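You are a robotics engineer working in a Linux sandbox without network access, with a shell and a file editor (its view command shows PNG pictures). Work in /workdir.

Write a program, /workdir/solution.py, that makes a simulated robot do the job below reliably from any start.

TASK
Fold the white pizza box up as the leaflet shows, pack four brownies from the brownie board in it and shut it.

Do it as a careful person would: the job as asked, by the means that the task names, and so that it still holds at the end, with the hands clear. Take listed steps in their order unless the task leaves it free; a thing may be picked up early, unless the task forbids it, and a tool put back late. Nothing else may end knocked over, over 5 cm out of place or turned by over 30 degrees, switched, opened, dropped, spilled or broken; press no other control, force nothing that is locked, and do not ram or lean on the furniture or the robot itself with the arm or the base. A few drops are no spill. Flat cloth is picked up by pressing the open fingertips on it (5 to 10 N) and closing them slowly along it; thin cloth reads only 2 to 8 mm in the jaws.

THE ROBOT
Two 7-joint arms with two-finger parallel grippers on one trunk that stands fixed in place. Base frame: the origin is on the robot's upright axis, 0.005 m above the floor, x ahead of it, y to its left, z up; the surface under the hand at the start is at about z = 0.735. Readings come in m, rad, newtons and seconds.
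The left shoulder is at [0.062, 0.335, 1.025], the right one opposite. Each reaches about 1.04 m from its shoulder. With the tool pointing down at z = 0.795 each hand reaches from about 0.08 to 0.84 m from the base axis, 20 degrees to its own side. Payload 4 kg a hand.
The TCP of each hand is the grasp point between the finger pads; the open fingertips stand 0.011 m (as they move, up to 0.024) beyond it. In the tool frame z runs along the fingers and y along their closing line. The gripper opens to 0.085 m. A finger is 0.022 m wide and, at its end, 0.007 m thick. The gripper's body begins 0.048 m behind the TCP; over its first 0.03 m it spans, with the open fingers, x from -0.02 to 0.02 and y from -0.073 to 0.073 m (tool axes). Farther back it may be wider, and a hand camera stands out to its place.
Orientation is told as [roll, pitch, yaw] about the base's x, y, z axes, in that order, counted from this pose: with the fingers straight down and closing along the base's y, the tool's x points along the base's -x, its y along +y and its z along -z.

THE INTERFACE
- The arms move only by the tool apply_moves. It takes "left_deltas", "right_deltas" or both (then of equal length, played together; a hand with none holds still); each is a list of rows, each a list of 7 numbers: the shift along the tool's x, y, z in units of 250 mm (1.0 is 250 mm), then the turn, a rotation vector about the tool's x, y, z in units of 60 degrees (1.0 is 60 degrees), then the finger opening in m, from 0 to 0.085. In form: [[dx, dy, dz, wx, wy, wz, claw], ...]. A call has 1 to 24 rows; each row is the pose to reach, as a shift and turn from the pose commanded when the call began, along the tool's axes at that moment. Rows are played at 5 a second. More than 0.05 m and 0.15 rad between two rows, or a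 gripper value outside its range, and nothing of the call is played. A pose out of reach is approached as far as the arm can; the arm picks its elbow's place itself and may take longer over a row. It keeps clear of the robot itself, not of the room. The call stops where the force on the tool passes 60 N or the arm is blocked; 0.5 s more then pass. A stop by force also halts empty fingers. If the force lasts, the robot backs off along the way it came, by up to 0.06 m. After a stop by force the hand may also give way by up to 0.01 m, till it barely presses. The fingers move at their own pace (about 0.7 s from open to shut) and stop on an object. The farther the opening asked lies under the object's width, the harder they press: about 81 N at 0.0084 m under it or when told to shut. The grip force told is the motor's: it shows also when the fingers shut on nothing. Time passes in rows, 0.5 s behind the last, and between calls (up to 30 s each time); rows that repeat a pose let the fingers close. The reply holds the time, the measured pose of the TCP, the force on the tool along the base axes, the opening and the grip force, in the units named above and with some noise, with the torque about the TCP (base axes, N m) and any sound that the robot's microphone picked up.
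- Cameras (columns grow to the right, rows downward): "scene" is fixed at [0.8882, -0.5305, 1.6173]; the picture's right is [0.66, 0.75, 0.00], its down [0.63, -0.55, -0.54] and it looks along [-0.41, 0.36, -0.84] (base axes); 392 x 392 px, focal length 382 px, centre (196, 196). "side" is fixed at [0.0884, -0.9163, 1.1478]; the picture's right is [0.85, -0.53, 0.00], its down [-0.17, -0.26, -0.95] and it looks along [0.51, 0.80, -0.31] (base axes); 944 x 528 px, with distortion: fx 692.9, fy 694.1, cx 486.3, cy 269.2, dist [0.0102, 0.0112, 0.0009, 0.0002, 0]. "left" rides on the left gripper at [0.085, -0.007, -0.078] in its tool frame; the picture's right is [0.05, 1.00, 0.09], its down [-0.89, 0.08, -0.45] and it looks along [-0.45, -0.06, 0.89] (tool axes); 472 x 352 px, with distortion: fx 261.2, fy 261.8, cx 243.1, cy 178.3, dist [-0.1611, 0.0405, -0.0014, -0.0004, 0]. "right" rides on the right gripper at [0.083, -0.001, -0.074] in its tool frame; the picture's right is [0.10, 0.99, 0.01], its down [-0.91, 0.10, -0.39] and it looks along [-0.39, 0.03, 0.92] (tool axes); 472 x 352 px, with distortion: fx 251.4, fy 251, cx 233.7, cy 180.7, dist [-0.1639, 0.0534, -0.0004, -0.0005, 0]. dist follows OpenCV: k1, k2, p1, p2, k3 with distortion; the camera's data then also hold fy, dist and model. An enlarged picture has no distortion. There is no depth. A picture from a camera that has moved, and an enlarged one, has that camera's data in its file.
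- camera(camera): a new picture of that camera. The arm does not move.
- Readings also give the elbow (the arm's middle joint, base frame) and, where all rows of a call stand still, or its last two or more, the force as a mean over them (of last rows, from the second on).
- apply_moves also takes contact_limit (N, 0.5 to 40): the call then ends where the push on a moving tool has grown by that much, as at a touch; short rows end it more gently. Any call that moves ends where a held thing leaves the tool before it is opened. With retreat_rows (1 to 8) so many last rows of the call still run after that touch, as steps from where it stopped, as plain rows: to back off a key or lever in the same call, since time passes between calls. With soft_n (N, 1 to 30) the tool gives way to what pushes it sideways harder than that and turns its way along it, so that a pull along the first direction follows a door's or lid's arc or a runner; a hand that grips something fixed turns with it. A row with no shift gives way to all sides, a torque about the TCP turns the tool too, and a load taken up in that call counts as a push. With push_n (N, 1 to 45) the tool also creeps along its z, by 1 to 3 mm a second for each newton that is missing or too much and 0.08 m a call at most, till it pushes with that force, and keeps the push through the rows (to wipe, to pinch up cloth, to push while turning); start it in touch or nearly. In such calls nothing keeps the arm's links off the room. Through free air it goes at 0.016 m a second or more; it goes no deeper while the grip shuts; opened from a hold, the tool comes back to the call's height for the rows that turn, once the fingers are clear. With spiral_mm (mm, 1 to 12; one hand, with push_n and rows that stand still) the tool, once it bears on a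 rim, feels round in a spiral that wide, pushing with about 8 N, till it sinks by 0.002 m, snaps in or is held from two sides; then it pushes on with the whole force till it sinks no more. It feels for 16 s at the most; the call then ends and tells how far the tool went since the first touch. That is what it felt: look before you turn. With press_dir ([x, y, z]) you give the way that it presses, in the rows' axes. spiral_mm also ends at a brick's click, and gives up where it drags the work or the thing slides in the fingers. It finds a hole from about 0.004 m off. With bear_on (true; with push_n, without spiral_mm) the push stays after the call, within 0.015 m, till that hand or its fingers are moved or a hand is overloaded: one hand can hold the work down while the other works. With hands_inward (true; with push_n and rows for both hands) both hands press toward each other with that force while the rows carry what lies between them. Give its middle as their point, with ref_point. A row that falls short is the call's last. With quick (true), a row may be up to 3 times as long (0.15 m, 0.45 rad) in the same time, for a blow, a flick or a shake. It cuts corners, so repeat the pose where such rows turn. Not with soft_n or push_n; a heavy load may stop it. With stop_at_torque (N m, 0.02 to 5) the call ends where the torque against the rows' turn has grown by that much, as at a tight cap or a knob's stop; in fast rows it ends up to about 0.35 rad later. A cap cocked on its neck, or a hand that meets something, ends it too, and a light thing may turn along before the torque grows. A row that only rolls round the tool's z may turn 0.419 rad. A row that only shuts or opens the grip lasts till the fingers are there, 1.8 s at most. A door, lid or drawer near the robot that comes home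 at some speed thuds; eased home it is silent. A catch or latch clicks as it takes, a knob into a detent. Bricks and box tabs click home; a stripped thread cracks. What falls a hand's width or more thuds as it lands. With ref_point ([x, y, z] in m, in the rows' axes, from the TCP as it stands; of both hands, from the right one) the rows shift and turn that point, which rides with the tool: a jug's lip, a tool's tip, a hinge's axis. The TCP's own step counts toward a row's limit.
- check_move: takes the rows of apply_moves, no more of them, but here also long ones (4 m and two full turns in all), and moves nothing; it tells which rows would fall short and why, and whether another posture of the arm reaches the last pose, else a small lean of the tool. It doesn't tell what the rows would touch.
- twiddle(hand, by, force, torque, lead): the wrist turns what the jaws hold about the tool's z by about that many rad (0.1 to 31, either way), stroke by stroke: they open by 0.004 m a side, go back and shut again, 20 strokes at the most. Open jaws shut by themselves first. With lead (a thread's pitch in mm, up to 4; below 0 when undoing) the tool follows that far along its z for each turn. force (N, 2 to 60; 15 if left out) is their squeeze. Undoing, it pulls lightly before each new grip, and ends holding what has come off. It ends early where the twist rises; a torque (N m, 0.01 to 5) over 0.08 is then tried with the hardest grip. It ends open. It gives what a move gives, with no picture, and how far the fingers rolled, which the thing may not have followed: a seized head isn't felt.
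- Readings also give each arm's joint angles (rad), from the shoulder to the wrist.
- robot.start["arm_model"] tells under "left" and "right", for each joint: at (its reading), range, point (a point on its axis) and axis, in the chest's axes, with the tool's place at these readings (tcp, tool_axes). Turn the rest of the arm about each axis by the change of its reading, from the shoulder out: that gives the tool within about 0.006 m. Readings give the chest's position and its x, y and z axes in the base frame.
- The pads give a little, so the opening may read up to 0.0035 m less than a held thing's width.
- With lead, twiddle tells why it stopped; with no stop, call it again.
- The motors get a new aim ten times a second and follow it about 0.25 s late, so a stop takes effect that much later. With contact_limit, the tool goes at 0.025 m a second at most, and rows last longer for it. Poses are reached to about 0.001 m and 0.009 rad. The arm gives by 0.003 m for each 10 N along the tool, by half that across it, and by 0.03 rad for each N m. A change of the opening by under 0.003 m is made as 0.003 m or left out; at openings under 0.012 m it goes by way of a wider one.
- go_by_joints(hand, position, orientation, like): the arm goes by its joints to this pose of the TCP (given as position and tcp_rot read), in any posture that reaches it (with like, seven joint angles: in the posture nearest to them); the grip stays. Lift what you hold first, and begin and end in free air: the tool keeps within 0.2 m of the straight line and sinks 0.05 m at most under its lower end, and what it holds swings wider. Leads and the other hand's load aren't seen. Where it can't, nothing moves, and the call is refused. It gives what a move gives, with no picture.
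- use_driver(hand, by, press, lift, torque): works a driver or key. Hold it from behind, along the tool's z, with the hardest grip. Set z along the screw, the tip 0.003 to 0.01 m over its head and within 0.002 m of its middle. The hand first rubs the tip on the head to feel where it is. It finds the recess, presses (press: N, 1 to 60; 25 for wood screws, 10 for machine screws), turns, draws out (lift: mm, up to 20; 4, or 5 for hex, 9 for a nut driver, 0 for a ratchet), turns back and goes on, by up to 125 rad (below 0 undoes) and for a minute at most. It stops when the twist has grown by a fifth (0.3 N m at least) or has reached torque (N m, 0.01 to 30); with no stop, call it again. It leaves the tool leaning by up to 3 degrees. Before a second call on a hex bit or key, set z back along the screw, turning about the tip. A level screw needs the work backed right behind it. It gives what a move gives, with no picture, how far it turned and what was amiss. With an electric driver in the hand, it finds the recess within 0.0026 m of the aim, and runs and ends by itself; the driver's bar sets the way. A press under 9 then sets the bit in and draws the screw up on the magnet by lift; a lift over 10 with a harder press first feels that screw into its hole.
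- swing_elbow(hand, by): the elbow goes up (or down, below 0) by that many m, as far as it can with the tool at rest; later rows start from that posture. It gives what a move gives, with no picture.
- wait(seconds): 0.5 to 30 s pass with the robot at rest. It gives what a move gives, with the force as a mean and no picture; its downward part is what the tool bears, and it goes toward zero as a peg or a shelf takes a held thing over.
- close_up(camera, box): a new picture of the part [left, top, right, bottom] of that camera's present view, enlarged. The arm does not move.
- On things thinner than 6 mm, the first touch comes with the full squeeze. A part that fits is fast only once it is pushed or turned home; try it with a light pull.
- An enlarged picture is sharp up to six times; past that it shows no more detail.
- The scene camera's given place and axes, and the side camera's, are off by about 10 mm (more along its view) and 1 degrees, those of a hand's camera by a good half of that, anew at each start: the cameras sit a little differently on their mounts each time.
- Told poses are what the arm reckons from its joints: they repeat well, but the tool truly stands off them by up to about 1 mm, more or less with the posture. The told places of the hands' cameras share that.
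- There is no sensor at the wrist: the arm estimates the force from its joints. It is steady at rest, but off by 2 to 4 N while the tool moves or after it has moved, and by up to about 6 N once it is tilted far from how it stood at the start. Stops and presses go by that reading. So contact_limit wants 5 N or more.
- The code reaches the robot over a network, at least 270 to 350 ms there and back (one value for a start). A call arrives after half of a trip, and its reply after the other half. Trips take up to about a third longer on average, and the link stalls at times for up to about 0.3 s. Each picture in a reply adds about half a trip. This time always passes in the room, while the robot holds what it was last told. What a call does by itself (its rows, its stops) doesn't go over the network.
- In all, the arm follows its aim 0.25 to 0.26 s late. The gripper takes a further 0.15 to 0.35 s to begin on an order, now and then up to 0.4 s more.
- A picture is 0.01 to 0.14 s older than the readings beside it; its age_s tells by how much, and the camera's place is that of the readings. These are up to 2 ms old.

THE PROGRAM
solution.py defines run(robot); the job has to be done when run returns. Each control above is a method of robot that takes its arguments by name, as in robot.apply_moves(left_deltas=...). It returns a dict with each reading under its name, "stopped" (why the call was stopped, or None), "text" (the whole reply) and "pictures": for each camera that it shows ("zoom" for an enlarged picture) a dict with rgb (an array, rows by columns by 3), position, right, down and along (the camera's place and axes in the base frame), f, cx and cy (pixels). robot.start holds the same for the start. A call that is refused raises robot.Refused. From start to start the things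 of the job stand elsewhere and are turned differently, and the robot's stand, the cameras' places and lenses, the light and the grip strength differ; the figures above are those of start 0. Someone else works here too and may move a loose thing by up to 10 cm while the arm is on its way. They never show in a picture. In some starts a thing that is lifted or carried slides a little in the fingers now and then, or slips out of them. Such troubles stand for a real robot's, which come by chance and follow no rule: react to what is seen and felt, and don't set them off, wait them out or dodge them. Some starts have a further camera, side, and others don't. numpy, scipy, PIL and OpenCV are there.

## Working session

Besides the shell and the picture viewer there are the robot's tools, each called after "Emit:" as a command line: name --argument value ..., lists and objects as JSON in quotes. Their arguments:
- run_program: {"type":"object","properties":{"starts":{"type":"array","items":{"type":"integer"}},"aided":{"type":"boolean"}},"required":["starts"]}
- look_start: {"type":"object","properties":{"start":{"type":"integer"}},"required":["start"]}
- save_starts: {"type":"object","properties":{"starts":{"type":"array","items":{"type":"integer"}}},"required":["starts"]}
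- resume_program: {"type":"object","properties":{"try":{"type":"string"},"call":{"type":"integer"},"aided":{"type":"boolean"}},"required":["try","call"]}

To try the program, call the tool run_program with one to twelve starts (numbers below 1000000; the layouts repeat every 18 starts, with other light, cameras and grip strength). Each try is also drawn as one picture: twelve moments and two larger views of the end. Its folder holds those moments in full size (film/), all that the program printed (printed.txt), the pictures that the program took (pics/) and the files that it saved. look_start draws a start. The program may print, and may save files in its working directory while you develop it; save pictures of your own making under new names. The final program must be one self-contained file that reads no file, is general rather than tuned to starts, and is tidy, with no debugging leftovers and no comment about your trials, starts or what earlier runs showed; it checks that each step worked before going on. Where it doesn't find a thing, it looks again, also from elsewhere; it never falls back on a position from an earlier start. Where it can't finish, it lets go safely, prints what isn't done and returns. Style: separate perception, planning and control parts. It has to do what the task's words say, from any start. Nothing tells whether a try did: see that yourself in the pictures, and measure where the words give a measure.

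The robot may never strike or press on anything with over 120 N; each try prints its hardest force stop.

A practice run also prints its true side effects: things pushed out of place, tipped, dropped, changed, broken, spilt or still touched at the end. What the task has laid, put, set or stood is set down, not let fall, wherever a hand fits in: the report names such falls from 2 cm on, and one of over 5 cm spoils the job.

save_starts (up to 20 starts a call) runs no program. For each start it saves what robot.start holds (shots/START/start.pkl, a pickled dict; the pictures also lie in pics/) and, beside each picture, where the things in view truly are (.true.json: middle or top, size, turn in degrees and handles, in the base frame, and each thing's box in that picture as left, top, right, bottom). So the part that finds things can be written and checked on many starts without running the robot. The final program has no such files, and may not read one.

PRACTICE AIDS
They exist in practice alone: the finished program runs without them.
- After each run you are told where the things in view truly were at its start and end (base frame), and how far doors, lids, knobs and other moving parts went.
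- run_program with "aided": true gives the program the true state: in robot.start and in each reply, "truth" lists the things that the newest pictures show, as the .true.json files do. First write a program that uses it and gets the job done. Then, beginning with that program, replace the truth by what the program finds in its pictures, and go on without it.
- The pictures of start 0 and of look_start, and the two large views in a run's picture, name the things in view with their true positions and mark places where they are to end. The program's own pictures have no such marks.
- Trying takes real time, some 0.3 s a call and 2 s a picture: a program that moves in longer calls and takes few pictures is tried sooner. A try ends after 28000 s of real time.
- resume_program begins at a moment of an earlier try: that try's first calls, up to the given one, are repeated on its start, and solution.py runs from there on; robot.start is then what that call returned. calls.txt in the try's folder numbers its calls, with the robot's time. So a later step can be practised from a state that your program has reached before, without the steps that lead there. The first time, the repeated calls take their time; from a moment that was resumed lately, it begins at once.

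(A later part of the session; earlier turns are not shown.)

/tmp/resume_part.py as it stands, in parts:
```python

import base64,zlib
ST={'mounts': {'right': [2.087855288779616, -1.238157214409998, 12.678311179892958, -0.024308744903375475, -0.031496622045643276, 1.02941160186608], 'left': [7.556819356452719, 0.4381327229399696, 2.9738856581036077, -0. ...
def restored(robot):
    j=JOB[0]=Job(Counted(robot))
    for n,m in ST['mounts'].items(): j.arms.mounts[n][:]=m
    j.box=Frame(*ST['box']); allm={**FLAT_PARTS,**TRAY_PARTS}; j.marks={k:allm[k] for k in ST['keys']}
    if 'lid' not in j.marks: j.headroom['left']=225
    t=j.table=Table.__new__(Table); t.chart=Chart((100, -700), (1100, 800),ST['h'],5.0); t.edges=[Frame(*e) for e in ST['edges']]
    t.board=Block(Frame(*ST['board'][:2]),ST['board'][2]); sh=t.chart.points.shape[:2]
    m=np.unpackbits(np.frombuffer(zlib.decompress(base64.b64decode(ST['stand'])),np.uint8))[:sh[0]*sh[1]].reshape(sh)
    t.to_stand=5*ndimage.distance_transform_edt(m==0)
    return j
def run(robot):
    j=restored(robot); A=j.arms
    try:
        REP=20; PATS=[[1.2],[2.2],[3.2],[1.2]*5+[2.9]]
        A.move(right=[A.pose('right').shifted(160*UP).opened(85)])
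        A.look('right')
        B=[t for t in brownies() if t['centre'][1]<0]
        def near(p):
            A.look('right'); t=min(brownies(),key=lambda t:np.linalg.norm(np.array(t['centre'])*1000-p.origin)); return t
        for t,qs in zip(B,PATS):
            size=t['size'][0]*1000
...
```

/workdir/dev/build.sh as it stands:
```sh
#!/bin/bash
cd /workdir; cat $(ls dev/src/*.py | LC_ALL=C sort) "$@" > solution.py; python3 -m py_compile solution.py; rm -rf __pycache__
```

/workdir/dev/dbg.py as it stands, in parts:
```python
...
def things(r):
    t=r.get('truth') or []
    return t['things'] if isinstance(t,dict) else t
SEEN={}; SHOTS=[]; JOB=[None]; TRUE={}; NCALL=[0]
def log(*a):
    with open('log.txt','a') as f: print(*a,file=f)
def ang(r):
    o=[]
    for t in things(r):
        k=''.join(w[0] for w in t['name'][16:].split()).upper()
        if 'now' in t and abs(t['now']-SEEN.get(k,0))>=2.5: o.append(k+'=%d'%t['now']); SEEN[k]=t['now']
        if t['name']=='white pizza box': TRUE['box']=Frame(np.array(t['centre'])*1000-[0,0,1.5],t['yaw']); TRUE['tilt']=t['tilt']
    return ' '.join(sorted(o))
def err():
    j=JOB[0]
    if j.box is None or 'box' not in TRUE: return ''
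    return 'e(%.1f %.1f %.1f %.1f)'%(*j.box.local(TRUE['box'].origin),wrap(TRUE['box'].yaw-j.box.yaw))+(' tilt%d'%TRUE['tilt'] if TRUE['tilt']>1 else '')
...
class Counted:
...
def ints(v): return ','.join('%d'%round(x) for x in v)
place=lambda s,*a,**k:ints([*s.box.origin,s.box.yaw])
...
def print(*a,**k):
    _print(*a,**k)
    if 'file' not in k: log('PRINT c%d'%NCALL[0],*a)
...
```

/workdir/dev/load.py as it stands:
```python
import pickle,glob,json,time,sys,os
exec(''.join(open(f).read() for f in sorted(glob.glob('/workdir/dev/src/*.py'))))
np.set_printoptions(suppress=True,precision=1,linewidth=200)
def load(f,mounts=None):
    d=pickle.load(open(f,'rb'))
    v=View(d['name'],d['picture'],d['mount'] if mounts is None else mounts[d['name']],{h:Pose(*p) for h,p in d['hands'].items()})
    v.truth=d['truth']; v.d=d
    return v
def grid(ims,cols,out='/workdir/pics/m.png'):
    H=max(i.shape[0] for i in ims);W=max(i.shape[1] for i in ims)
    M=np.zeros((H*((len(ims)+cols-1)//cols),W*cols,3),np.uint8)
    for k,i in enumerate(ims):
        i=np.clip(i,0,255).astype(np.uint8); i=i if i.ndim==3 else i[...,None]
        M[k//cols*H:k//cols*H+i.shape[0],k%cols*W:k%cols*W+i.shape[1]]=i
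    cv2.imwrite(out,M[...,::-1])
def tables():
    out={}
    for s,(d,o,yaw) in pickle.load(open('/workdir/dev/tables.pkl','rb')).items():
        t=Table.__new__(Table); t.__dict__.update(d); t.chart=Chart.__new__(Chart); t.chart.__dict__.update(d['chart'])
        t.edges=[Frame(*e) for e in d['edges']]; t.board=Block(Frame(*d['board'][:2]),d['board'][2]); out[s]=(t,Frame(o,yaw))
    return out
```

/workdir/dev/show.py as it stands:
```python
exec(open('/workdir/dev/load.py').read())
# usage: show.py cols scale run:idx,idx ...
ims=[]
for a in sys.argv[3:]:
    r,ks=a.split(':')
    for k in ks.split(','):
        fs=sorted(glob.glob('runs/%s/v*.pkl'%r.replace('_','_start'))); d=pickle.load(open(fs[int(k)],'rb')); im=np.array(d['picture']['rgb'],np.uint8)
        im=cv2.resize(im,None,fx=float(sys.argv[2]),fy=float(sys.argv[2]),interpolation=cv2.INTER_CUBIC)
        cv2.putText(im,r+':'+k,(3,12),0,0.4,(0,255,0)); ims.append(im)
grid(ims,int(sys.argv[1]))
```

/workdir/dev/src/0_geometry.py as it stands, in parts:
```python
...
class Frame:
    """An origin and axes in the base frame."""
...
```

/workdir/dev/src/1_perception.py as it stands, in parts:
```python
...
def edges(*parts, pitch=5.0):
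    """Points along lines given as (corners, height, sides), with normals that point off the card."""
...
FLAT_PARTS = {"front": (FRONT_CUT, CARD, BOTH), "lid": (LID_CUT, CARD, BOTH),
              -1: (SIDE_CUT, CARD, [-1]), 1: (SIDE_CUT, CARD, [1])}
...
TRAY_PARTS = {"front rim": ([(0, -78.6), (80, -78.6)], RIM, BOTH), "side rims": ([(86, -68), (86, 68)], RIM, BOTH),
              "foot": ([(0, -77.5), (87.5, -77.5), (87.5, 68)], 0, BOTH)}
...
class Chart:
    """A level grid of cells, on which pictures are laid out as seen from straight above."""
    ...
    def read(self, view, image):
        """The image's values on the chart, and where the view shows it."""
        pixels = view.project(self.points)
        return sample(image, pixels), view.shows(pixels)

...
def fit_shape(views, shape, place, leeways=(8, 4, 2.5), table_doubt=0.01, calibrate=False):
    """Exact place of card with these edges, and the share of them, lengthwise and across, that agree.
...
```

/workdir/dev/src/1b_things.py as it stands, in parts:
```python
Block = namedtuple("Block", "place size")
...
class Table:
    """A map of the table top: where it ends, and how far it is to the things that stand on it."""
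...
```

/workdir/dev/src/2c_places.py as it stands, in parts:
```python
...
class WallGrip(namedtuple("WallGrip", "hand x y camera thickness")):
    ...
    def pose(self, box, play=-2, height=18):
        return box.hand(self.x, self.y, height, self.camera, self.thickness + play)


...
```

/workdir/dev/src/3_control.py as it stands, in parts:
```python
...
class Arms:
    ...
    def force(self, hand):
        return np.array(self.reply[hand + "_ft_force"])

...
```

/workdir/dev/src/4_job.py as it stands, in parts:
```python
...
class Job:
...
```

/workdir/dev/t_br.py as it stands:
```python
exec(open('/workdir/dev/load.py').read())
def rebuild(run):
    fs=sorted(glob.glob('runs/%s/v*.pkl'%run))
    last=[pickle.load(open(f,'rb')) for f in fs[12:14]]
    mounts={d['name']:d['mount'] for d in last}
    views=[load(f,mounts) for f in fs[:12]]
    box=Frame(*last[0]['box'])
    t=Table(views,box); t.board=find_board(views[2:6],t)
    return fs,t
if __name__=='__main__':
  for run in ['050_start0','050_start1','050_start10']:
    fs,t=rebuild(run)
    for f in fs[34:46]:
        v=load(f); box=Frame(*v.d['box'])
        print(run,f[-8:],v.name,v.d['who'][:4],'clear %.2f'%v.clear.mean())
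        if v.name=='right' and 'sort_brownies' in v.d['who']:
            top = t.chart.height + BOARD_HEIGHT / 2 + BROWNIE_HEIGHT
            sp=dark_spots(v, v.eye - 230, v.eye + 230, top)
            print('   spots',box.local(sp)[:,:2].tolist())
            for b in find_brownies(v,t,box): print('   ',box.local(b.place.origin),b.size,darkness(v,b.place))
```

View /workdir/pics/m.png

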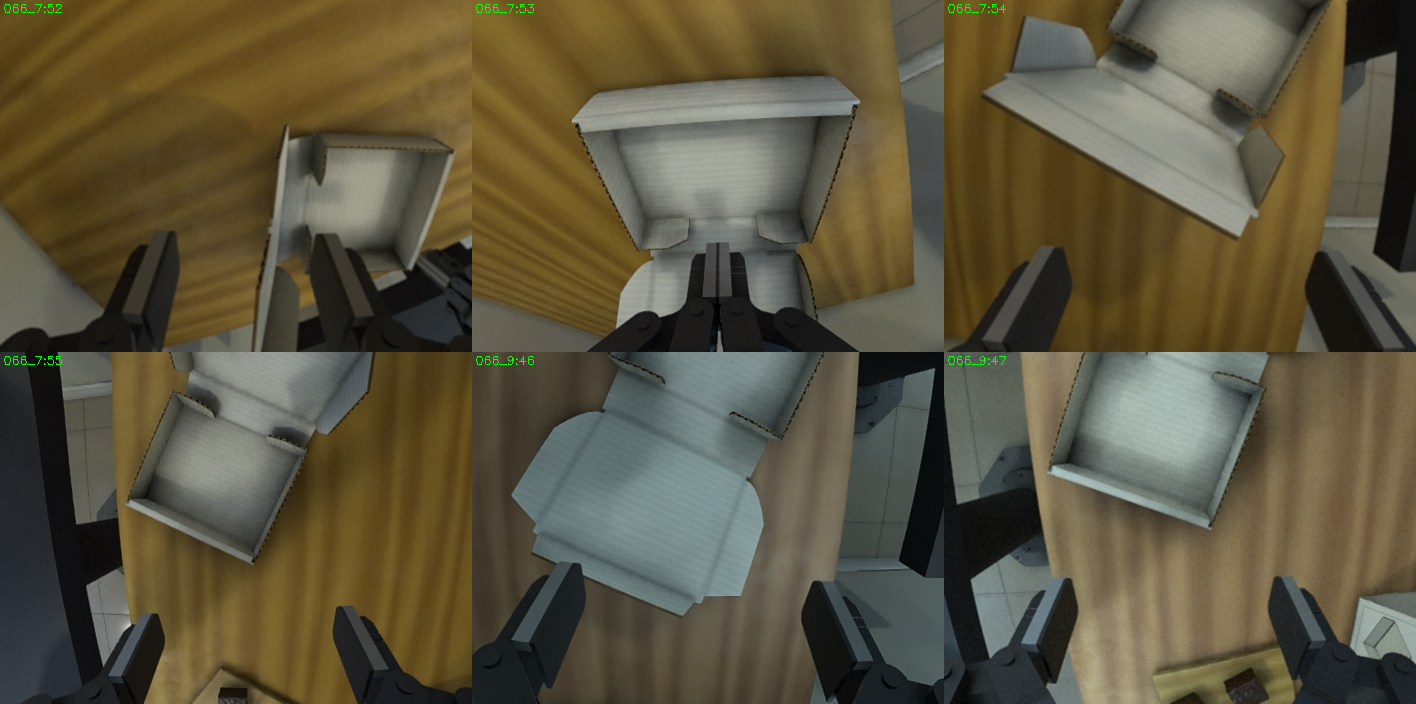

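```bash
cd /workdir && cat dev/src/1_perception.py
```

```text
# ----------------------------------------------------------------------- perception

Edges = namedtuple("Edges", "points normals")


def edges(*parts, pitch=5.0):
    """Points along lines given as (corners, height, sides), with normals that point off the card."""
    points, normals = [], []
    for corners, height, sides in parts:
        for a, b in zip(np.array(corners[:-1], float), np.array(corners[1:], float)):
            length = np.linalg.norm(b - a)
            way = (b - a) / length
            for along, side in itertools.product(np.arange(3, length - 2.5, pitch), sides):
                x, y = a + along * way
                points.append((side * x, y, height))
                normals.append((side * way[1], -way[0], 0))
    return Edges(np.array(points), np.array(normals))


FLAT_PARTS = {"front": (FRONT_CUT, CARD, BOTH), "lid": (LID_CUT, CARD, BOTH),
              -1: (SIDE_CUT, CARD, [-1]), 1: (SIDE_CUT, CARD, [1])}
FLAT_BLANK = edges(*FLAT_PARTS.values())
TRAY_PARTS = {"front rim": ([(0, -78.6), (80, -78.6)], RIM, BOTH), "side rims": ([(86, -68), (86, 68)], RIM, BOTH),
              "foot": ([(0, -77.5), (87.5, -77.5), (87.5, 68)], 0, BOTH)}
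FRONT_RIM = edges(TRAY_PARTS["front rim"])
BACK_RIM = edges(([(80, 79), (0, 79)], RIM, BOTH))


def sample(image, pixels):
    """Values of a one-channel image between its pixels."""
    return ndimage.map_coordinates(image, [pixels[..., 1], pixels[..., 0]], order=1, mode="nearest")


class View:
    """A picture with its camera. `mount` corrects the camera's told place: a shift and a turn."""

    def __init__(self, name, picture, mount, hands):
        self.name, self.mount = name, mount
        self.rgb = np.asarray(picture["rgb"], np.float32)
        self.origin = np.array(picture["position"]) * 1000
        self.axes = np.column_stack([picture[key] for key in ("right", "down", "along")])
        self.focal = np.array([picture["f"], picture.get("fy", picture["f"])])
        self.centre = np.array([picture["cx"], picture["cy"]]) - 0.5
        self.dist = np.array(picture.get("dist", np.zeros(5)), float)
        smooth = cv2.GaussianBlur(self.rgb, (0, 0), 0.7)
        self.blue = smooth[..., 2]
        self.grey = smooth.mean(axis=2)
        self.warmth = np.log((smooth[..., 0] + 6) / (self.blue + 6))
        self.clear = self.unhidden(hands)

    @property
    def eye(self):
        return self.origin + self.axes @ self.mount[:3]

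    def camera_axes(self, mount):
        return self.axes @ Rotation.from_rotvec(np.radians(mount[3:])).as_matrix()

    def project(self, points, mount=None):
        """Pixels of points in the base frame; far off the picture for those it can't show."""
        mount = self.mount if mount is None else mount
        seen = (points - self.origin - self.axes @ mount[:3]) @ self.camera_axes(mount)
        depth = np.maximum(seen[..., 2], 1.0)
        x, y = seen[..., 0] / depth, seen[..., 1] / depth
        k1, k2, p1, p2, k3 = self.dist
        r2 = np.minimum(x * x + y * y, 2.4)
        radial = 1 + r2 * (k1 + r2 * (k2 + r2 * k3))
        skew = 2 * np.clip(p1 * y + p2 * x, -0.01, 0.01)
        bent = np.stack([x * (radial + skew) + p2 * r2, y * (radial + skew) + p1 * r2], axis=-1)
        return bent * self.focal + self.centre

    def rays(self, pixels):
        """Unit vectors in the base frame through these pixels."""
        bent = (np.asarray(pixels, float).reshape(-1, 1, 2) - self.centre) / self.focal
        flat = cv2.undistortPoints(bent, np.eye(3), self.dist).reshape(-1, 2)
        rays = np.column_stack([flat, np.ones(len(flat))]) @ self.camera_axes(self.mount).T
        return rays / np.linalg.norm(rays, axis=1, keepdims=True)

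    def on_level(self, pixels, height):
        rays = self.rays(pixels)
        return self.eye + rays * ((height - self.eye[2]) / np.minimum(rays[:, 2:], -0.05))

    def unhidden(self, hands, step=4):
        """Mask of the pixels that no hand covers."""
        rows, columns = self.grey.shape
        grid = np.stack(np.meshgrid(np.arange(step / 2, columns, step), np.arange(step / 2, rows, step)), axis=-1)
        rays = self.rays(grid)
        clear = np.ones(len(rays), bool)
        for hand, pose in hands.items():
            middles, radii = pose.spheres(body=hand != self.name)
            offsets = middles - self.eye
            along = rays @ offsets.T
            clear &= ~((along > 0) & ((offsets ** 2).sum(axis=1) - along ** 2 < radii ** 2)).any(axis=1)
        coarse = clear.reshape(grid.shape[:2]).astype(np.float32)
        return cv2.resize(coarse, (columns, rows), interpolation=cv2.INTER_NEAREST)

    def shows(self, pixels):
        rows, columns = self.grey.shape
        within = (pixels >= 1).all(axis=-1) & (pixels < (columns - 2, rows - 2)).all(axis=-1)
        return within & (sample(self.clear, pixels) > 0.5)


class Chart:
    """A level grid of cells, on which pictures are laid out as seen from straight above."""

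    def __init__(self, low, high, height, cell):
        self.low, self.height, self.cell = np.array(low[:2], float), height, cell
        x, y = np.meshgrid(np.arange(low[0], high[0], cell), np.arange(low[1], high[1], cell))
        self.points = np.stack([x, y, np.full(x.shape, float(height))], axis=-1)

    def cells(self, points):
        return (points[..., :2] - self.low) / self.cell

    def read(self, view, image):
        """The image's values on the chart, and where the view shows it."""
        pixels = view.project(self.points)
        return sample(image, pixels), view.shows(pixels)

    def paleness(self, view):
        """From -1 on wood to 1 on things as colourless as the card; 0 where nothing is seen."""
        warmth, shown = self.read(view, view.warmth)
        if shown.sum() < 100:
            return np.zeros(shown.shape, np.float32)
        pale, wood = np.percentile(warmth[shown], (8, 85))
        step = np.clip((wood - pale) / 2, 0.08, 0.25)
        return (np.clip((pale + step - warmth) / (0.5 * step), -1, 1) * shown).astype(np.float32)


def search_shape(views, shape, low, high, table, yaws, cell=4.0, gap=7.0):
    """Rough place of card with these edges, its origin within low..high, and how well it matches."""
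    reach = int(np.ceil((np.linalg.norm(shape.points[:, :2], axis=1).max() + gap) / cell)) + 1
    levels = []
    for level in np.unique(shape.points[:, 2]):
        chart = Chart(np.array(low) - reach * cell, np.array(high) + reach * cell, table + level, cell)
        pale = np.clip(sum(chart.paleness(view) for view in views), -1, 1)
        levels.append((shape.points[:, 2] == level, cv2.GaussianBlur(pale, (0, 0), 0.8)))
    best = (-np.inf, None)
    for yaw in yaws:
        score = 0
        for chosen, pale in levels:
            stencil = np.zeros((2 * reach + 1, 2 * reach + 1), np.float32)
            for side in (1, -1):
                spots = (shape.points[chosen] - side * gap * shape.normals[chosen]) @ turn("z", yaw).T
                column, row = (np.round(spots[:, :2] / cell).astype(int) + reach).T
                np.add.at(stencil, (row, column), side / (2 * len(shape.points)))
            score = score + cv2.matchTemplate(pale, stencil, cv2.TM_CCORR)
        row, column = np.unravel_index(score.argmax(), score.shape)
        if score[row, column] > best[0]:
            best = (score[row, column], Frame((low[0] + column * cell, low[1] + row * cell, table), yaw))
    return best[1], best[0]


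Sighting = namedtuple("Sighting", "view points pixels normals scale lengthwise found")


def sight_edges(view, shape, place, leeway):
    """Where the picture shows the card ending, within `leeway` of each expected edge point."""
    pixels = view.project(place.at(shape.points))
    tangents = view.project(place.at(shape.points + np.cross(UP, shape.normals))) - pixels
    normals = tangents[:, ::-1] * (1, -1) / (np.linalg.norm(tangents, axis=1, keepdims=True) + 1e-9)
    scale = ((view.project(place.at(shape.points + shape.normals)) - pixels) * normals).sum(axis=1)
    normals, scale = normals * np.sign(scale)[:, None], np.abs(scale)
    span = np.clip(leeway * scale, 2, 30)
    ends = (span + 3)[:, None] * normals
    heights, outside = shape.points[:, 2], ((place.local(view.eye) - shape.points) * shape.normals).sum(axis=1)
    against_table = (heights == CARD) | ((heights > CARD) == (outside < 10))
    usable = against_table & view.shows(pixels - ends) & view.shows(pixels + ends) & (scale > 0.15)
    points, pixels, normals, scale, span = (v[usable] for v in (shape.points, pixels, normals, scale, span))

    steps = np.arange(-36, 36.1, 0.5)
    lines = pixels[:, None] + steps[None, :, None] * normals[:, None]
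    beside = normals[:, None, ::-1] * (1, -1)
    blue, warmth = (np.mean([sample(image, lines + k * beside) for k in (-1.5, 0, 1.5)], axis=0)
                    for image in (view.blue, view.warmth))
    drop = np.roll(blue, 1, axis=1) - np.roll(blue, -1, axis=1)
    warming = np.roll(warmth, -7, axis=1) - np.roll(warmth, 5, axis=1)
    merit = drop * np.clip(warming / 0.15, 0, 1) * (np.abs(steps) <= span[:, None])
    merit *= (drop >= np.roll(drop, 1, axis=1)) & (drop > np.roll(drop, -1, axis=1))
    line, best = np.arange(len(points)), merit.argmax(axis=1)
    before, peak, after = (drop[line, best + k] for k in (-1, 0, 1))
    offset = steps[best] + 0.25 * (after - before) / np.maximum(2 * peak - before - after, 1e-6)
    found = merit[line, best] > 0.04 * blue[line, best]
    return Sighting(view, points[found], (pixels + offset[:, None] * normals)[found], normals[found],
                    scale[found], np.abs(shape.normals[usable, 0]) > 0.7, found)


def misfit(sighting, place, mount=None):
    """Distances in pixels between the sighted edges and those of card at this place."""
    expected = sighting.view.project(place.at(sighting.points), mount)
    return ((sighting.pixels - expected) * sighting.normals).sum(axis=1)


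MOUNT_DOUBT = np.array([6, 6, 9, 0.7, 0.7, 0.7])


def fit_shape(views, shape, place, leeways=(8, 4, 2.5), table_doubt=0.01, calibrate=False):
    """Exact place of card with these edges, and the share of them, lengthwise and across, that agree.

    The table's height may give by about `table_doubt`. With `calibrate`, the cameras'
    mounts are fitted too and are corrected in place.
    """
    mounts = {view.name: view.mount for view in views} if calibrate else {}
    table = place.origin[2]

    def unpack(values):
        return Frame(values[:3], values[3]), dict(zip(mounts, values[4:].reshape(-1, 6)))

    def errors(values):
        frame, tried = unpack(values)
        off = np.concatenate([misfit(s, frame, tried.get(s.view.name)) for s in sightings])
        off = np.sign(off) * slack * np.sqrt(np.log1p((off / slack) ** 2))
        return np.concatenate([off, [(values[2] - table) / table_doubt], (values[:4] - start[:4]) / 30]
                              + [mount / MOUNT_DOUBT for mount in tried.values()])

    for leeway in leeways:
        sightings = [sight_edges(view, shape, place, leeway) for view in views]
        slack = leeway / 4
        start = np.concatenate([place.origin, [place.yaw], *mounts.values()])
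        place, fitted = unpack(least_squares(errors, start, x_scale="jac", max_nfev=25).x)
        for name, mount in fitted.items():
            mounts[name][:] = mount
    sought = np.concatenate([s.lengthwise for s in sightings])
    agreeing = np.concatenate([s.lengthwise[s.found][np.abs(misfit(s, place)) < np.maximum(1.2, 2 * s.scale)]
                               for s in sightings])
    return place, min((agreeing == way).sum() / max((sought == way).sum(), 15) for way in (False, True))


def share_seen(views, shape, place, leeway):
    """The share of the edges in sight that lie where they are expected."""
    found = np.concatenate([sight_edges(view, shape, place, leeway).found for view in views])
    return found.sum() / max(len(found), 10)


def edge_contrast(view, frame, ends):
    """How clearly the view shows a cut edge between these ends, on card that faces the frame's x."""
    contrasts = []
    for face in (-CARD / 2, CARD / 2):
        pixels = view.project(np.linspace(*frame.sub(face, 0).at(ends), 15))
        across = (pixels[-1] - pixels[0])[::-1] * (1, -1)
        across *= 1.2 / np.linalg.norm(across)
        step = np.log((sample(view.blue, pixels + across) + 10) / (sample(view.blue, pixels - across) + 10))
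        contrasts.append(abs(np.median(step * view.shows(pixels))))
    return max(contrasts)


def side_angle(views, box, side):
    """The angle at which a side wall's cut edge shows best."""
    def clarity(angle):
        ends = [(side * (SIDE_X + SIDE * cosd(angle)), y, 1.5 + SIDE * sind(angle)) for y in (-65, 65)]
        return sum(np.sqrt(edge_contrast(view, box, ends)) for view in views)

    return max(range(0, 130, 2), key=clarity)


def cut_clarity(view, starts, ends, inside):
    """How clearly card ends, turning darker and browner, on lines between these points. It lies toward `inside`."""
    pixels = view.project(np.linspace(starts, ends, 11))
    across = (pixels[-1] - pixels[0])[..., ::-1] * (1, -1)
    across *= ((view.project(inside) - pixels[5]) * across).sum(axis=-1, keepdims=True)
    across *= 1.6 / (np.linalg.norm(across, axis=-1, keepdims=True) + 1e-9)
    whiteness = np.log(view.blue + 10) - 2 * view.warmth
    step = (sample(whiteness, pixels + across) - sample(whiteness, pixels - across)) * view.shows(pixels)
    return np.sqrt(np.clip(np.median(step, axis=0), 0.1, None))


def front_angles(views, box):
    """The angles of the front wall and of its inner wall at which their cut edges show best."""
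    wall, bend = np.mgrid[0:57:1.5, 0:112:1.5].reshape(2, -1)

    def spot(y, along, share=1.0):
        x, z = on_inner_wall(wall, bend, along, -1.5)
        return front_frame(box).at(np.column_stack([share * x, np.full(len(x), y), share * z]))

    lines = [(spot(-28, INNER_WALL), spot(28, INNER_WALL), spot(0, 35))]
    for side in BOTH:
        lines += [(spot(33 * side, INNER_WALL + 3), spot(61 * side, INNER_WALL + 3), spot(47 * side, 35)),
                  (spot(81 * side, 44), spot(84 * side, 12), spot(70 * side, 28)),
                  (spot(85 * side, 0), spot(85 * side, 0, 0.3), spot(70 * side, 0, 0.6))]
    best = sum(cut_clarity(view, *line) for view in views for line in lines).argmax()
    return wall[best], bend[best]


def ear_contrast(views, box, side, end):
    """How clearly an ear's cut edge shows anywhere about square to its standing side wall."""
    walls = [box.sub(side * SIDE_X, end * EAR_Y, 1.5, axes=turn("y", side * lean)) for lean in range(-1, 15, 3)]
    return max(edge_contrast(view, wall.sub(0, 0, yaw=side * end * angle), [(0, end * 14, 41), (0, end * 33, 41)])
               for view, wall, angle in itertools.product(views, walls, range(63, 112, 3)))
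```

```bash
cd /workdir && cat > dev/resume.py <<'EOF'
# usage: resume.py RUN:VIEW:CALL[,RUN:VIEW:CALL] 'statements' [more pairs]   (box = fit of views VIEW-2, VIEW-1)
import sys,base64,zlib,subprocess
__name__='x'
exec(open('/workdir/dev/t_br.py').read())
L=lambda a:np.asarray(a).tolist()
states=[];codes=[]
for specs,code in zip(sys.argv[1::2],sys.argv[2::2]):
  for spec in specs.split(','):
    run,k,call=spec.split(':'); run=run.replace('_','_start'); k=int(k)
    cache='/tmp/st_%s_%d.pkl'%(run,k)
    if os.path.exists(cache): st=pickle.load(open(cache,'rb'))
    else:
        fs,t=rebuild(run)
        vs=[load(f) for f in fs[k-2:k]]
        d=pickle.load(open(fs[k],'rb')) if k<len(fs) else None
        keys=vs[0].d.get('marks')
        allm={**FLAT_PARTS,**TRAY_PARTS}
        box=Frame(*d['box']) if d and 'slide' not in d['who'] else fit_shape(vs,edges(*[allm[x] for x in keys]),Frame(*vs[0].d['box']),(12,6,3))[0]
        st=dict(mounts={v.name:L(v.mount) for v in vs},box=(L(box.origin),float(box.yaw)),keys=keys,h=float(t.chart.height),edges=[(L(e.origin),float(e.yaw)) for e in t.edges],
            board=(L(t.board.place.origin),float(t.board.place.yaw),float(t.board.size)),stand=base64.b64encode(zlib.compress(np.packbits(t.to_stand==0).tobytes())).decode())
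        pickle.dump(st,open(cache,'wb'))
    st['time']=[float(l.split()[1]) for l in open('runs/%s/calls.txt'%run) if l.split()[0]==call][0]; st['code']=len(codes); st['name']=spec
    states.append(st)
  codes.append('def code%d(j,A):\n'%len(codes)+'\n'.join('    '+l for l in code.split('\n'))+'\n')
open('/tmp/resume_part.py','w').write('''
import base64,zlib
STS=%r
def restored(robot,ST):
    j=JOB[0]=Job(Counted(robot))
    for n,m in ST['mounts'].items(): j.arms.mounts[n][:]=m
    j.box=Frame(*ST['box']); allm={**FLAT_PARTS,**TRAY_PARTS}; j.marks={k:allm[k] for k in ST['keys']}
    if 'lid' not in j.marks: j.headroom['left']=225
    t=j.table=Table.__new__(Table); t.chart=Chart((100, -700), (1100, 800),ST['h'],5.0); t.edges=[Frame(*e) for e in ST['edges']]
    t.board=Block(Frame(*ST['board'][:2]),ST['board'][2]); sh=t.chart.points.shape[:2]
    m=np.unpackbits(np.frombuffer(zlib.decompress(base64.b64decode(ST['stand'])),np.uint8))[:sh[0]*sh[1]].reshape(sh)
    t.to_stand=5*ndimage.distance_transform_edt(m==0)
    return j
%s
def run(robot):
    ST=min(STS,key=lambda s:abs(s['time']-robot.start['time']))
    j=restored(robot,ST); log(ST['name'])
    try: globals()['code%%d'%%ST['code']](j,j.arms)
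    except Exception as e:
        print('FAILED',e); log(traceback.format_exc()[-600:])
    log('END',' '.join('%%s=%%d'%%kv for kv in sorted(SEEN.items())))
'''%(states,''.join(codes)))
subprocess.run(['dev/build.sh','dev/dbg.py','/tmp/resume_part.py'])
print([(s['name'],s['time']) for s in states])
EOF
cat >> dev/dbg.py <<'EOF'
def true_angles(j,look='scene'):
    d={}
    for t in things(j.arms.robot.r.camera(camera=look) if look else j.arms.reply):
        k=''.join(w[0] for w in t['name'][16:].split()).upper()
        if 'now' in t: d[k]=round(t['now'])
    return d
def lidstate(j,keys=('BW','L','LF','LLW','RLW'),look=None):
    d=true_angles(j,look); A=j.arms; ang(A.reply)
    return ' '.join('%s%s'%(k,d.get(k,'?')) for k in keys)+' w%.1f F(%s) '%(A.pose('left').opening,ints(A.force('left')@j.box.axes))+err()
EOF
python3 dev/resume.py 066_9:44:185 '
j.marks.pop("lid"); j.headroom["left"]=225
j.begin(LID_WORK)
for s in lid_lift_strokes(j.box):
    for p in (s.poses if s.step in (10,12,15,20) else [None]):
        A.move(s.step,left=[p] if p else s.poses); A.look("left"); _print(lidstate(j,("BW","L","LF")))
' 066_7:52:242 '
A.commanded["right"]=A.wanted["right"]=A.commanded["right"].opened(0)
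for k,s in enumerate(wing_flatten_strokes(j.box,1)):
    for p in (s.poses if k in (0,3) else s.poses[1::2]):
        A.move(s.step,left=[p]); A.look("left"); _print(k,lidstate(j,("BW","L","RLW")))
'
```

```text
[('066_9:44:185', 408.4), ('066_7:52:242', 536.7)]
```

Emit:
resume_program --try "066_start9" --call 185 --aided true

```text
start 9: the program ran to its end; ended at 448 s after 30 calls; force stops 0; side effects: treat box is still touched; treat box lid is still touched; treat box flap is still touched; picture: runs/078_start9/film.png
truly, at the start (base frame, m): white pizza box middle [0.597, 0.124, 0.751], turned -3.0 degrees; brownie middle [0.549, -0.224, 0.775], turned 73.0 degrees; white pizza box inside top [0.597, 0.126, 0.753], turned -3.0 degrees; brownie middle [0.648, -0.216, 0.775], turned -81.0 degrees; brownie middle [0.511, -0.166, 0.775], turned -146.0 degrees; brownie middle [0.588, -0.127, 0.775], turned 32.0 degrees; white pizza box left side middle [0.489, 0.131, 0.751], turned to 0.0 degrees (shut 90.0, open 0.0); white pizza box left back ear middle [0.495, 0.228, 0.751], turned to 0.0 degrees (shut 90.0, open 0.0); white pizza box back wall middle [0.603, 0.222, 0.751], turned to -0.0 degrees (shut 90.0, open 0.0); white pizza box left front ear middle [0.484, 0.03, 0.751], turned to -0.0 degrees (shut 90.0, open 0.0); white pizza box front wall middle [0.592, 0.026, 0.751], turned to -0.0 degrees (shut 90.0, open 0.0); white pizza box left lid wing middle [0.511, 0.324, 0.751], turned to 0.0 degrees (shut 90.0, open 0.0); white pizza box wall top middle [0.59, 0.001, 0.751], turned to -0.0 degrees (shut 90.0, open 0.0); white pizza box lid middle [0.609, 0.315, 0.751], turned to 0.0 degrees (shut 90.0, open 0.0);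 white pizza box right side middle [0.705, 0.118, 0.751], turned to 0.0 degrees (shut 90.0, open 0.0); white pizza box inner wall middle [0.589, -0.023, 0.751], turned to 0.0 degrees (shut 90.0, open 0.0)
truly, at the end (base frame, m): white pizza box middle [0.472, 0.21, 0.751], turned -20.0 degrees; brownie middle [0.549, -0.224, 0.775], turned 73.0 degrees; white pizza box inside top [0.473, 0.212, 0.753], turned -20.0 degrees; brownie middle [0.648, -0.216, 0.775], turned -81.0 degrees; brownie middle [0.511, -0.166, 0.775], turned -146.0 degrees; brownie middle [0.588, -0.127, 0.775], turned 32.0 degrees; white pizza box lid flap middle [0.512, 0.322, 0.917], turned to 0.2 degrees (shut 90.0, open 0.0); white pizza box inner wall middle [0.448, 0.144, 0.774], turned to 97.6 degrees (shut 90.0, open 0.0); white pizza box wall top middle [0.447, 0.141, 0.795], turned to 81.3 degrees (shut 90.0, open 0.0); white pizza box front wall middle [0.446, 0.138, 0.773], turned to 89.4 degrees (shut 90.0, open 0.0); white pizza box left front ear middle [0.391, 0.161, 0.773], turned to 89.5 degrees (shut 90.0, open 0.0); white pizza box right front ear middle [0.503, 0.121, 0.773], turned to 89.5 degrees (shut 90.0, open 0.0); white pizza box lid middle [0.513, 0.322, 0.829], turned to 82.1 degrees (shut 90.0, open 0.0); white pizza box left side middle [0.39, 0.24, 0.773], turned to 88.6 degrees (shut 90.0, open 0.0); white pizza box right side middle [0.554, 0.18, 0.773], turned to 88.8 degrees (shut 90.0, open 0.0); white pizza box left lid wing middle [0.42, 0.355, 0.832], turned to 0.0 degrees (shut 90.0, open 0.0)
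truly, parts that move: white pizza box left side turns from 90 (shut) to 0 (open) degrees: 0 at the start, 0 to 136.4 on the way, 88.6 at the end; white pizza box left back ear turns from 90 (shut) to 0 (open) degrees: 0 at the start, -4.2 to 172 on the way, 92.6 at the end; white pizza box back wall turns from 90 (shut) to 0 (open) degrees: -0 at the start, -0 to 0.1 on the way, 0 at the end; white pizza box left front ear turns from 90 (shut) to 0 (open) degrees: -0 at the start, -4.2 to 141.6 on the way, 89.5 at the end; white pizza box front wall turns from 90 (shut) to 0 (open) degrees: -0 at the start, -0 to 91.4 on the way, 89.4 at the end; white pizza box left lid wing turns from 90 (shut) to 0 (open) degrees: 0 at the start, 0 to 0 on the way, 0 at the end; white pizza box wall top turns from 90 (shut) to 0 (open) degrees: -0 at the start, -0 to 98 on the way, 81.3 at the end; white pizza box lid turns from 90 (shut) to 0 (open) degrees: 0 at the start, 0 to 82.2 on the way, 82.1 at the end
BW? L0 LF0 w44.0 F(-1,-1,0) e(0.6 -0.3 0.2 0.2)
BW? L0 LF0 w45.3 F(0,9,2) e(0.6 -0.3 0.2 0.2)
BW? L3 LF1 w45.3 F(1,8,-1) e(0.6 -0.3 0.2 0.2)
BW? L8 LF2 w45.3 F(1,8,0) e(0.6 -0.3 0.2 0.2)
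BW? L13 LF4 w45.3 F(1,9,1) e(0.6 -0.3 0.2 0.2)
BW? L32 LF5 w45.3 F(0,7,3) e(0.6 -0.3 0.2 0.2)
BW? L48 LF5 w45.0 F(0,6,5) e(0.6 -0.3 0.2 0.2)
BW? L60 LF5 w45.3 F(-1,6,7) e(0.6 -0.3 0.2 0.2)
BW? L73 LF5 w45.9 F(-5,7,22) e(0.6 -0.3 0.2 0.2)
BW? L82 LF13 w44.0 F(-1,1,1) e(0.6 -0.3 0.2 0.2)
BW? L82 LF0 w3.1 F(1,1,1) e(0.6 -0.3 0.2 0.2)
```

Emit:
resume_program --try "066_start7" --call 242 --aided true

```text
start 7: the program ran to its end; ended at 567 s after 30 calls; force stops 0; side effects: treat box is still touched; treat box lid is still touched; treat box right dust is still touched; picture: runs/079_start7/film.png
truly, at the start (base frame, m): white pizza box middle [0.49, 0.038, 0.746], turned -55.0 degrees; brownie middle [0.427, -0.333, 0.769], turned -6.0 degrees; white pizza box inside top [0.492, 0.039, 0.747], turned -55.0 degrees; brownie middle [0.356, -0.279, 0.769], turned 161.0 degrees; brownie middle [0.483, -0.262, 0.769], turned -172.0 degrees; brownie middle [0.437, -0.191, 0.769], turned -93.0 degrees; white pizza box left front ear middle [0.346, 0.068, 0.746], turned to -0.0 degrees (shut 90.0, open 0.0); white pizza box front wall middle [0.41, -0.019, 0.746], turned to -0.0 degrees (shut 90.0, open 0.0); white pizza box wall top middle [0.39, -0.033, 0.746], turned to -0.0 degrees (shut 90.0, open 0.0); white pizza box inner wall middle [0.37, -0.047, 0.746], turned to 0.0 degrees (shut 90.0, open 0.0); white pizza box left side middle [0.428, 0.127, 0.746], turned to 0.0 degrees (shut 90.0, open 0.0); white pizza box right front ear middle [0.471, -0.108, 0.746], turned to -0.0 degrees (shut 90.0, open 0.0); white pizza box left back ear middle [0.508, 0.183, 0.746], turned to 0.0 degrees (shut 90.0, open 0.0); white pizza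 box back wall middle [0.571, 0.095, 0.746], turned to -0.0 degrees (shut 90.0, open 0.0); white pizza box right side middle [0.553, -0.05, 0.746], turned to 0.0 degrees (shut 90.0, open 0.0); brownie board middle [0.44, -0.275, 0.751], turned 143.0 degrees
truly, at the end (base frame, m): white pizza box middle [0.45, 0.149, 0.746], turned -30.0 degrees; brownie middle [0.427, -0.333, 0.769], turned -6.0 degrees; white pizza box inside top [0.451, 0.151, 0.747], turned -30.0 degrees; brownie middle [0.356, -0.279, 0.769], turned 161.0 degrees; brownie middle [0.483, -0.262, 0.769], turned -172.0 degrees; brownie middle [0.437, -0.191, 0.769], turned -93.0 degrees; white pizza box inner wall middle [0.415, 0.089, 0.769], turned to 97.2 degrees (shut 90.0, open 0.0); white pizza box wall top middle [0.413, 0.086, 0.79], turned to 81.8 degrees (shut 90.0, open 0.0); white pizza box front wall middle [0.411, 0.083, 0.768], turned to 89.4 degrees (shut 90.0, open 0.0); white pizza box right lid wing middle [0.557, 0.202, 0.857], turned to 170.9 degrees (shut 90.0, open 0.0); white pizza box left front ear middle [0.362, 0.116, 0.768], turned to 89.5 degrees (shut 90.0, open 0.0); white pizza box right front ear middle [0.465, 0.056, 0.768], turned to 89.5 degrees (shut 90.0, open 0.0); white pizza box lid flap middle [0.503, 0.24, 0.942], turned to -1.2 degrees (shut 90.0, open 0.0); white pizza box left side middle [0.375, 0.193, 0.768], turned to 89.2 degrees (shut 90.0, open 0.0); white pizza box right side middle [0.525, 0.105, 0.768], turned to 89.2 degrees (shut 90.0, open 0.0); white pizza box lid middle [0.501, 0.237, 0.854], turned to 30.6 degrees (shut 90.0, open 0.0)
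truly, parts that move: white pizza box left front ear turns from 90 (shut) to 0 (open) degrees: -0 at the start, -18.2 to 144 on the way, 89.5 at the end; white pizza box front wall turns from 90 (shut) to 0 (open) degrees: -0 at the start, -0 to 90.6 on the way, 89.4 at the end; white pizza box wall top turns from 90 (shut) to 0 (open) degrees: -0 at the start, -0 to 98.5 on the way, 81.8 at the end; white pizza box inner wall turns from 90 (shut) to 0 (open) degrees: 0 at the start, 0 to 108.9 on the way, 97.2 at the end; white pizza box left side turns from 90 (shut) to 0 (open) degrees: 0 at the start, 0 to 142.5 on the way, 89.2 at the end; white pizza box right front ear turns from 90 (shut) to 0 (open) degrees: -0 at the start, -15.6 to 143.1 on the way, 89.5 at the end; white pizza box left back ear turns from 90 (shut) to 0 (open) degrees: 0 at the start, -18.2 to 172 on the way, 92.7 at the end; white pizza box back wall turns from 90 (shut) to 0 (open) degrees: -0 at the start, -0.1 to 82.7 on the way, 33.6 at the end
0 BW34 L? RLW? w60.9 F(0,1,1) e(0.6 -0.2 0.1 0.0)
0 BW? L? RLW60 w60.9 F(1,1,2) e(0.6 -0.2 0.1 0.0)
0 BW? L39 RLW60 w66.0 F(1,3,2) e(0.6 -0.2 0.1 0.0)
0 BW? L48 RLW60 w66.0 F(0,3,1) e(0.6 -0.2 0.1 0.0)
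0 BW? L48 RLW60 w55.9 F(0,2,2) e(0.6 -0.2 0.1 0.0)
0 BW? L48 RLW60 w55.9 F(0,2,2) e(0.6 -0.2 0.1 0.0)
1 BW? L49 RLW63 w44.0 F(1,2,2) e(0.6 -0.2 0.1 0.0)
1 BW? L45 RLW77 w38.1 F(2,3,2) e(0.6 -0.2 0.1 0.0)
1 BW? L39 RLW91 w35.2 F(3,3,1) e(0.6 -0.2 0.1 0.0)
2 BW? L33 RLW106 w30.4 F(4,2,0) e(0.6 -0.2 0.1 0.0)
2 BW? L30 RLW122 w24.8 F(5,2,-1) e(0.6 -0.2 0.1 0.0)
2 BW? L30 RLW138 w18.4 F(3,0,-2) e(-0.8 0.2 0.1 1.0)
3 BW? L32 RLW149 w13.6 F(2,0,1) e(-0.8 0.2 0.1 1.0)
3 BW? L32 RLW170 w6.0 F(0,0,2) e(-0.8 0.2 0.1 1.0)
3 BW? L31 RLW171 w6.0 F(1,0,-5) e(-0.8 0.2 0.1 1.0)
```

```bash
cd /workdir && tail -4 runs/059_start1/log.txt | cut -c1-200; python3 dev/resume.py 066_7:52:245 '
A.commanded["right"]=A.wanted["right"]=A.commanded["right"].opened(0)
A.look("left"); A.look("right"); _print(lidstate(j,("BW","L","RLW")))
p=A.pose("left"); _print(j.box.local(p.tips))
for s in wing_flatten_strokes(j.box,1): _print([(ints(j.box.local(q.tips)),round(q.opening)) for q in s.poses])
'
```

```text
c471 t940 v120 locate 0.95 e(-0.2 -0.9 0.4 -0.0) 
PRINT c479 Trying again: no brownie is found.
PRINT c481 Stopped: not all four brownies are in the box. Not done: packing the brownies, shutting the box.
END BW=32 FW=90 IW=98 L=42 LBE=92 LF=48 LFE=89 LLW=85 LS=88 RBE=95 RFE=89 RLW=81 RS=88 WT=81
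[('066_7:52:245', 546.5)]
```

Emit:
resume_program --try "066_start7" --call 247 --aided true

```text
start 7: the program ran to its end; ended at 551 s after 2 calls; force stops 0; side effects: treat box is still touched; treat box lid is still touched; treat box right dust is still touched; picture: runs/080_start7/film.png
truly, at the start (base frame, m): white pizza box middle [0.49, 0.038, 0.746], turned -55.0 degrees; brownie middle [0.427, -0.333, 0.769], turned -6.0 degrees; white pizza box inside top [0.492, 0.039, 0.747], turned -55.0 degrees; brownie middle [0.356, -0.279, 0.769], turned 161.0 degrees; brownie middle [0.483, -0.262, 0.769], turned -172.0 degrees; brownie middle [0.437, -0.191, 0.769], turned -93.0 degrees; white pizza box left front ear middle [0.346, 0.068, 0.746], turned to -0.0 degrees (shut 90.0, open 0.0); white pizza box front wall middle [0.41, -0.019, 0.746], turned to -0.0 degrees (shut 90.0, open 0.0); white pizza box wall top middle [0.39, -0.033, 0.746], turned to -0.0 degrees (shut 90.0, open 0.0); white pizza box inner wall middle [0.37, -0.047, 0.746], turned to 0.0 degrees (shut 90.0, open 0.0); white pizza box left side middle [0.428, 0.127, 0.746], turned to 0.0 degrees (shut 90.0, open 0.0); white pizza box right front ear middle [0.471, -0.108, 0.746], turned to -0.0 degrees (shut 90.0, open 0.0); white pizza box left back ear middle [0.508, 0.183, 0.746], turned to 0.0 degrees (shut 90.0, open 0.0); white pizza box back wall middle [0.571, 0.095, 0.746], turned to -0.0 degrees (shut 90.0, open 0.0); white pizza box right side middle [0.553, -0.05, 0.746], turned to 0.0 degrees (shut 90.0, open 0.0); brownie board middle [0.44, -0.275, 0.751], turned 143.0 degrees
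truly, at the end (base frame, m): white pizza box middle [0.44, 0.151, 0.746], turned -29.0 degrees; brownie middle [0.427, -0.333, 0.769], turned -6.0 degrees; white pizza box inside top [0.44, 0.153, 0.748], turned -29.0 degrees; brownie middle [0.356, -0.279, 0.769], turned 161.0 degrees; brownie middle [0.483, -0.262, 0.769], turned -172.0 degrees; brownie middle [0.437, -0.191, 0.769], turned -93.0 degrees; white pizza box inner wall middle [0.406, 0.09, 0.769], turned to 97.2 degrees (shut 90.0, open 0.0); white pizza box wall top middle [0.404, 0.087, 0.79], turned to 81.8 degrees (shut 90.0, open 0.0); white pizza box front wall middle [0.402, 0.084, 0.768], turned to 89.4 degrees (shut 90.0, open 0.0); white pizza box right lid wing middle [0.552, 0.191, 0.854], turned to 100.8 degrees (shut 90.0, open 0.0); white pizza box right side middle [0.515, 0.109, 0.768], turned to 89.2 degrees (shut 90.0, open 0.0); white pizza box left side middle [0.364, 0.193, 0.768], turned to 89.3 degrees (shut 90.0, open 0.0); white pizza box lid flap middle [0.492, 0.245, 0.939], turned to 1.4 degrees (shut 90.0, open 0.0); white pizza box lid middle [0.491, 0.244, 0.851], turned to 39.0 degrees (shut 90.0, open 0.0); white pizza box right back ear middle [0.529, 0.184, 0.768], turned to 92.6 degrees (shut 90.0, open 0.0); white pizza box back wall middle [0.484, 0.23, 0.763], turned to 49.6 degrees (shut 90.0, open 0.0)
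truly, parts that move: white pizza box left front ear turns from 90 (shut) to 0 (open) degrees: -0 at the start, -0 to -0 on the way, -0 at the end; white pizza box front wall turns from 90 (shut) to 0 (open) degrees: -0 at the start, -0 to 89.4 on the way, 89.4 at the end; white pizza box wall top turns from 90 (shut) to 0 (open) degrees: -0 at the start, -0 to 81.8 on the way, 81.8 at the end; white pizza box inner wall turns from 90 (shut) to 0 (open) degrees: 0 at the start, 0 to 97.2 on the way, 97.2 at the end; white pizza box left side turns from 90 (shut) to 0 (open) degrees: 0 at the start, 0 to 89.3 on the way, 89.3 at the end; white pizza box right front ear turns from 90 (shut) to 0 (open) degrees: -0 at the start, -0 to -0 on the way, -0 at the end; white pizza box left back ear turns from 90 (shut) to 0 (open) degrees: 0 at the start, 0 to 92.7 on the way, 92.7 at the end; white pizza box back wall turns from 90 (shut) to 0 (open) degrees: -0 at the start, -0 to 49.6 on the way, 49.6 at the end
BW50 L39 RLW101 w20.1 F(0,2,1) e(-10.4 -3.3 0.1 2.0)
[ 74.6  98.6 143.2]
[('148,156,203', 61), ('148,156,149', 61), ('92,156,135', 65), ('92,99,135', 65), ('89,106,136', 56), ('89,106,136', 56)]
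[('85,106,138', 46), ('84,105,138', 44), ('83,104,139', 42), ('82,103,139', 40), ('81,102,140', 38), ('80,101,140', 36), ('78,100,141', 33)]
[('78,100,141', 33), ('77,100,142', 31), ('76,99,142', 28), ('75,99,143', 25), ('73,99,143', 22), ('72,99,144', 19)]
[('72,101,144', 14), ('72,104,144', 8), ('72,104,144', 5)]
```

```bash
cd /workdir && python3 dev/show.py 2 1.4 080_7:0,1 079_7:10,11
```

```text
(no output)
```

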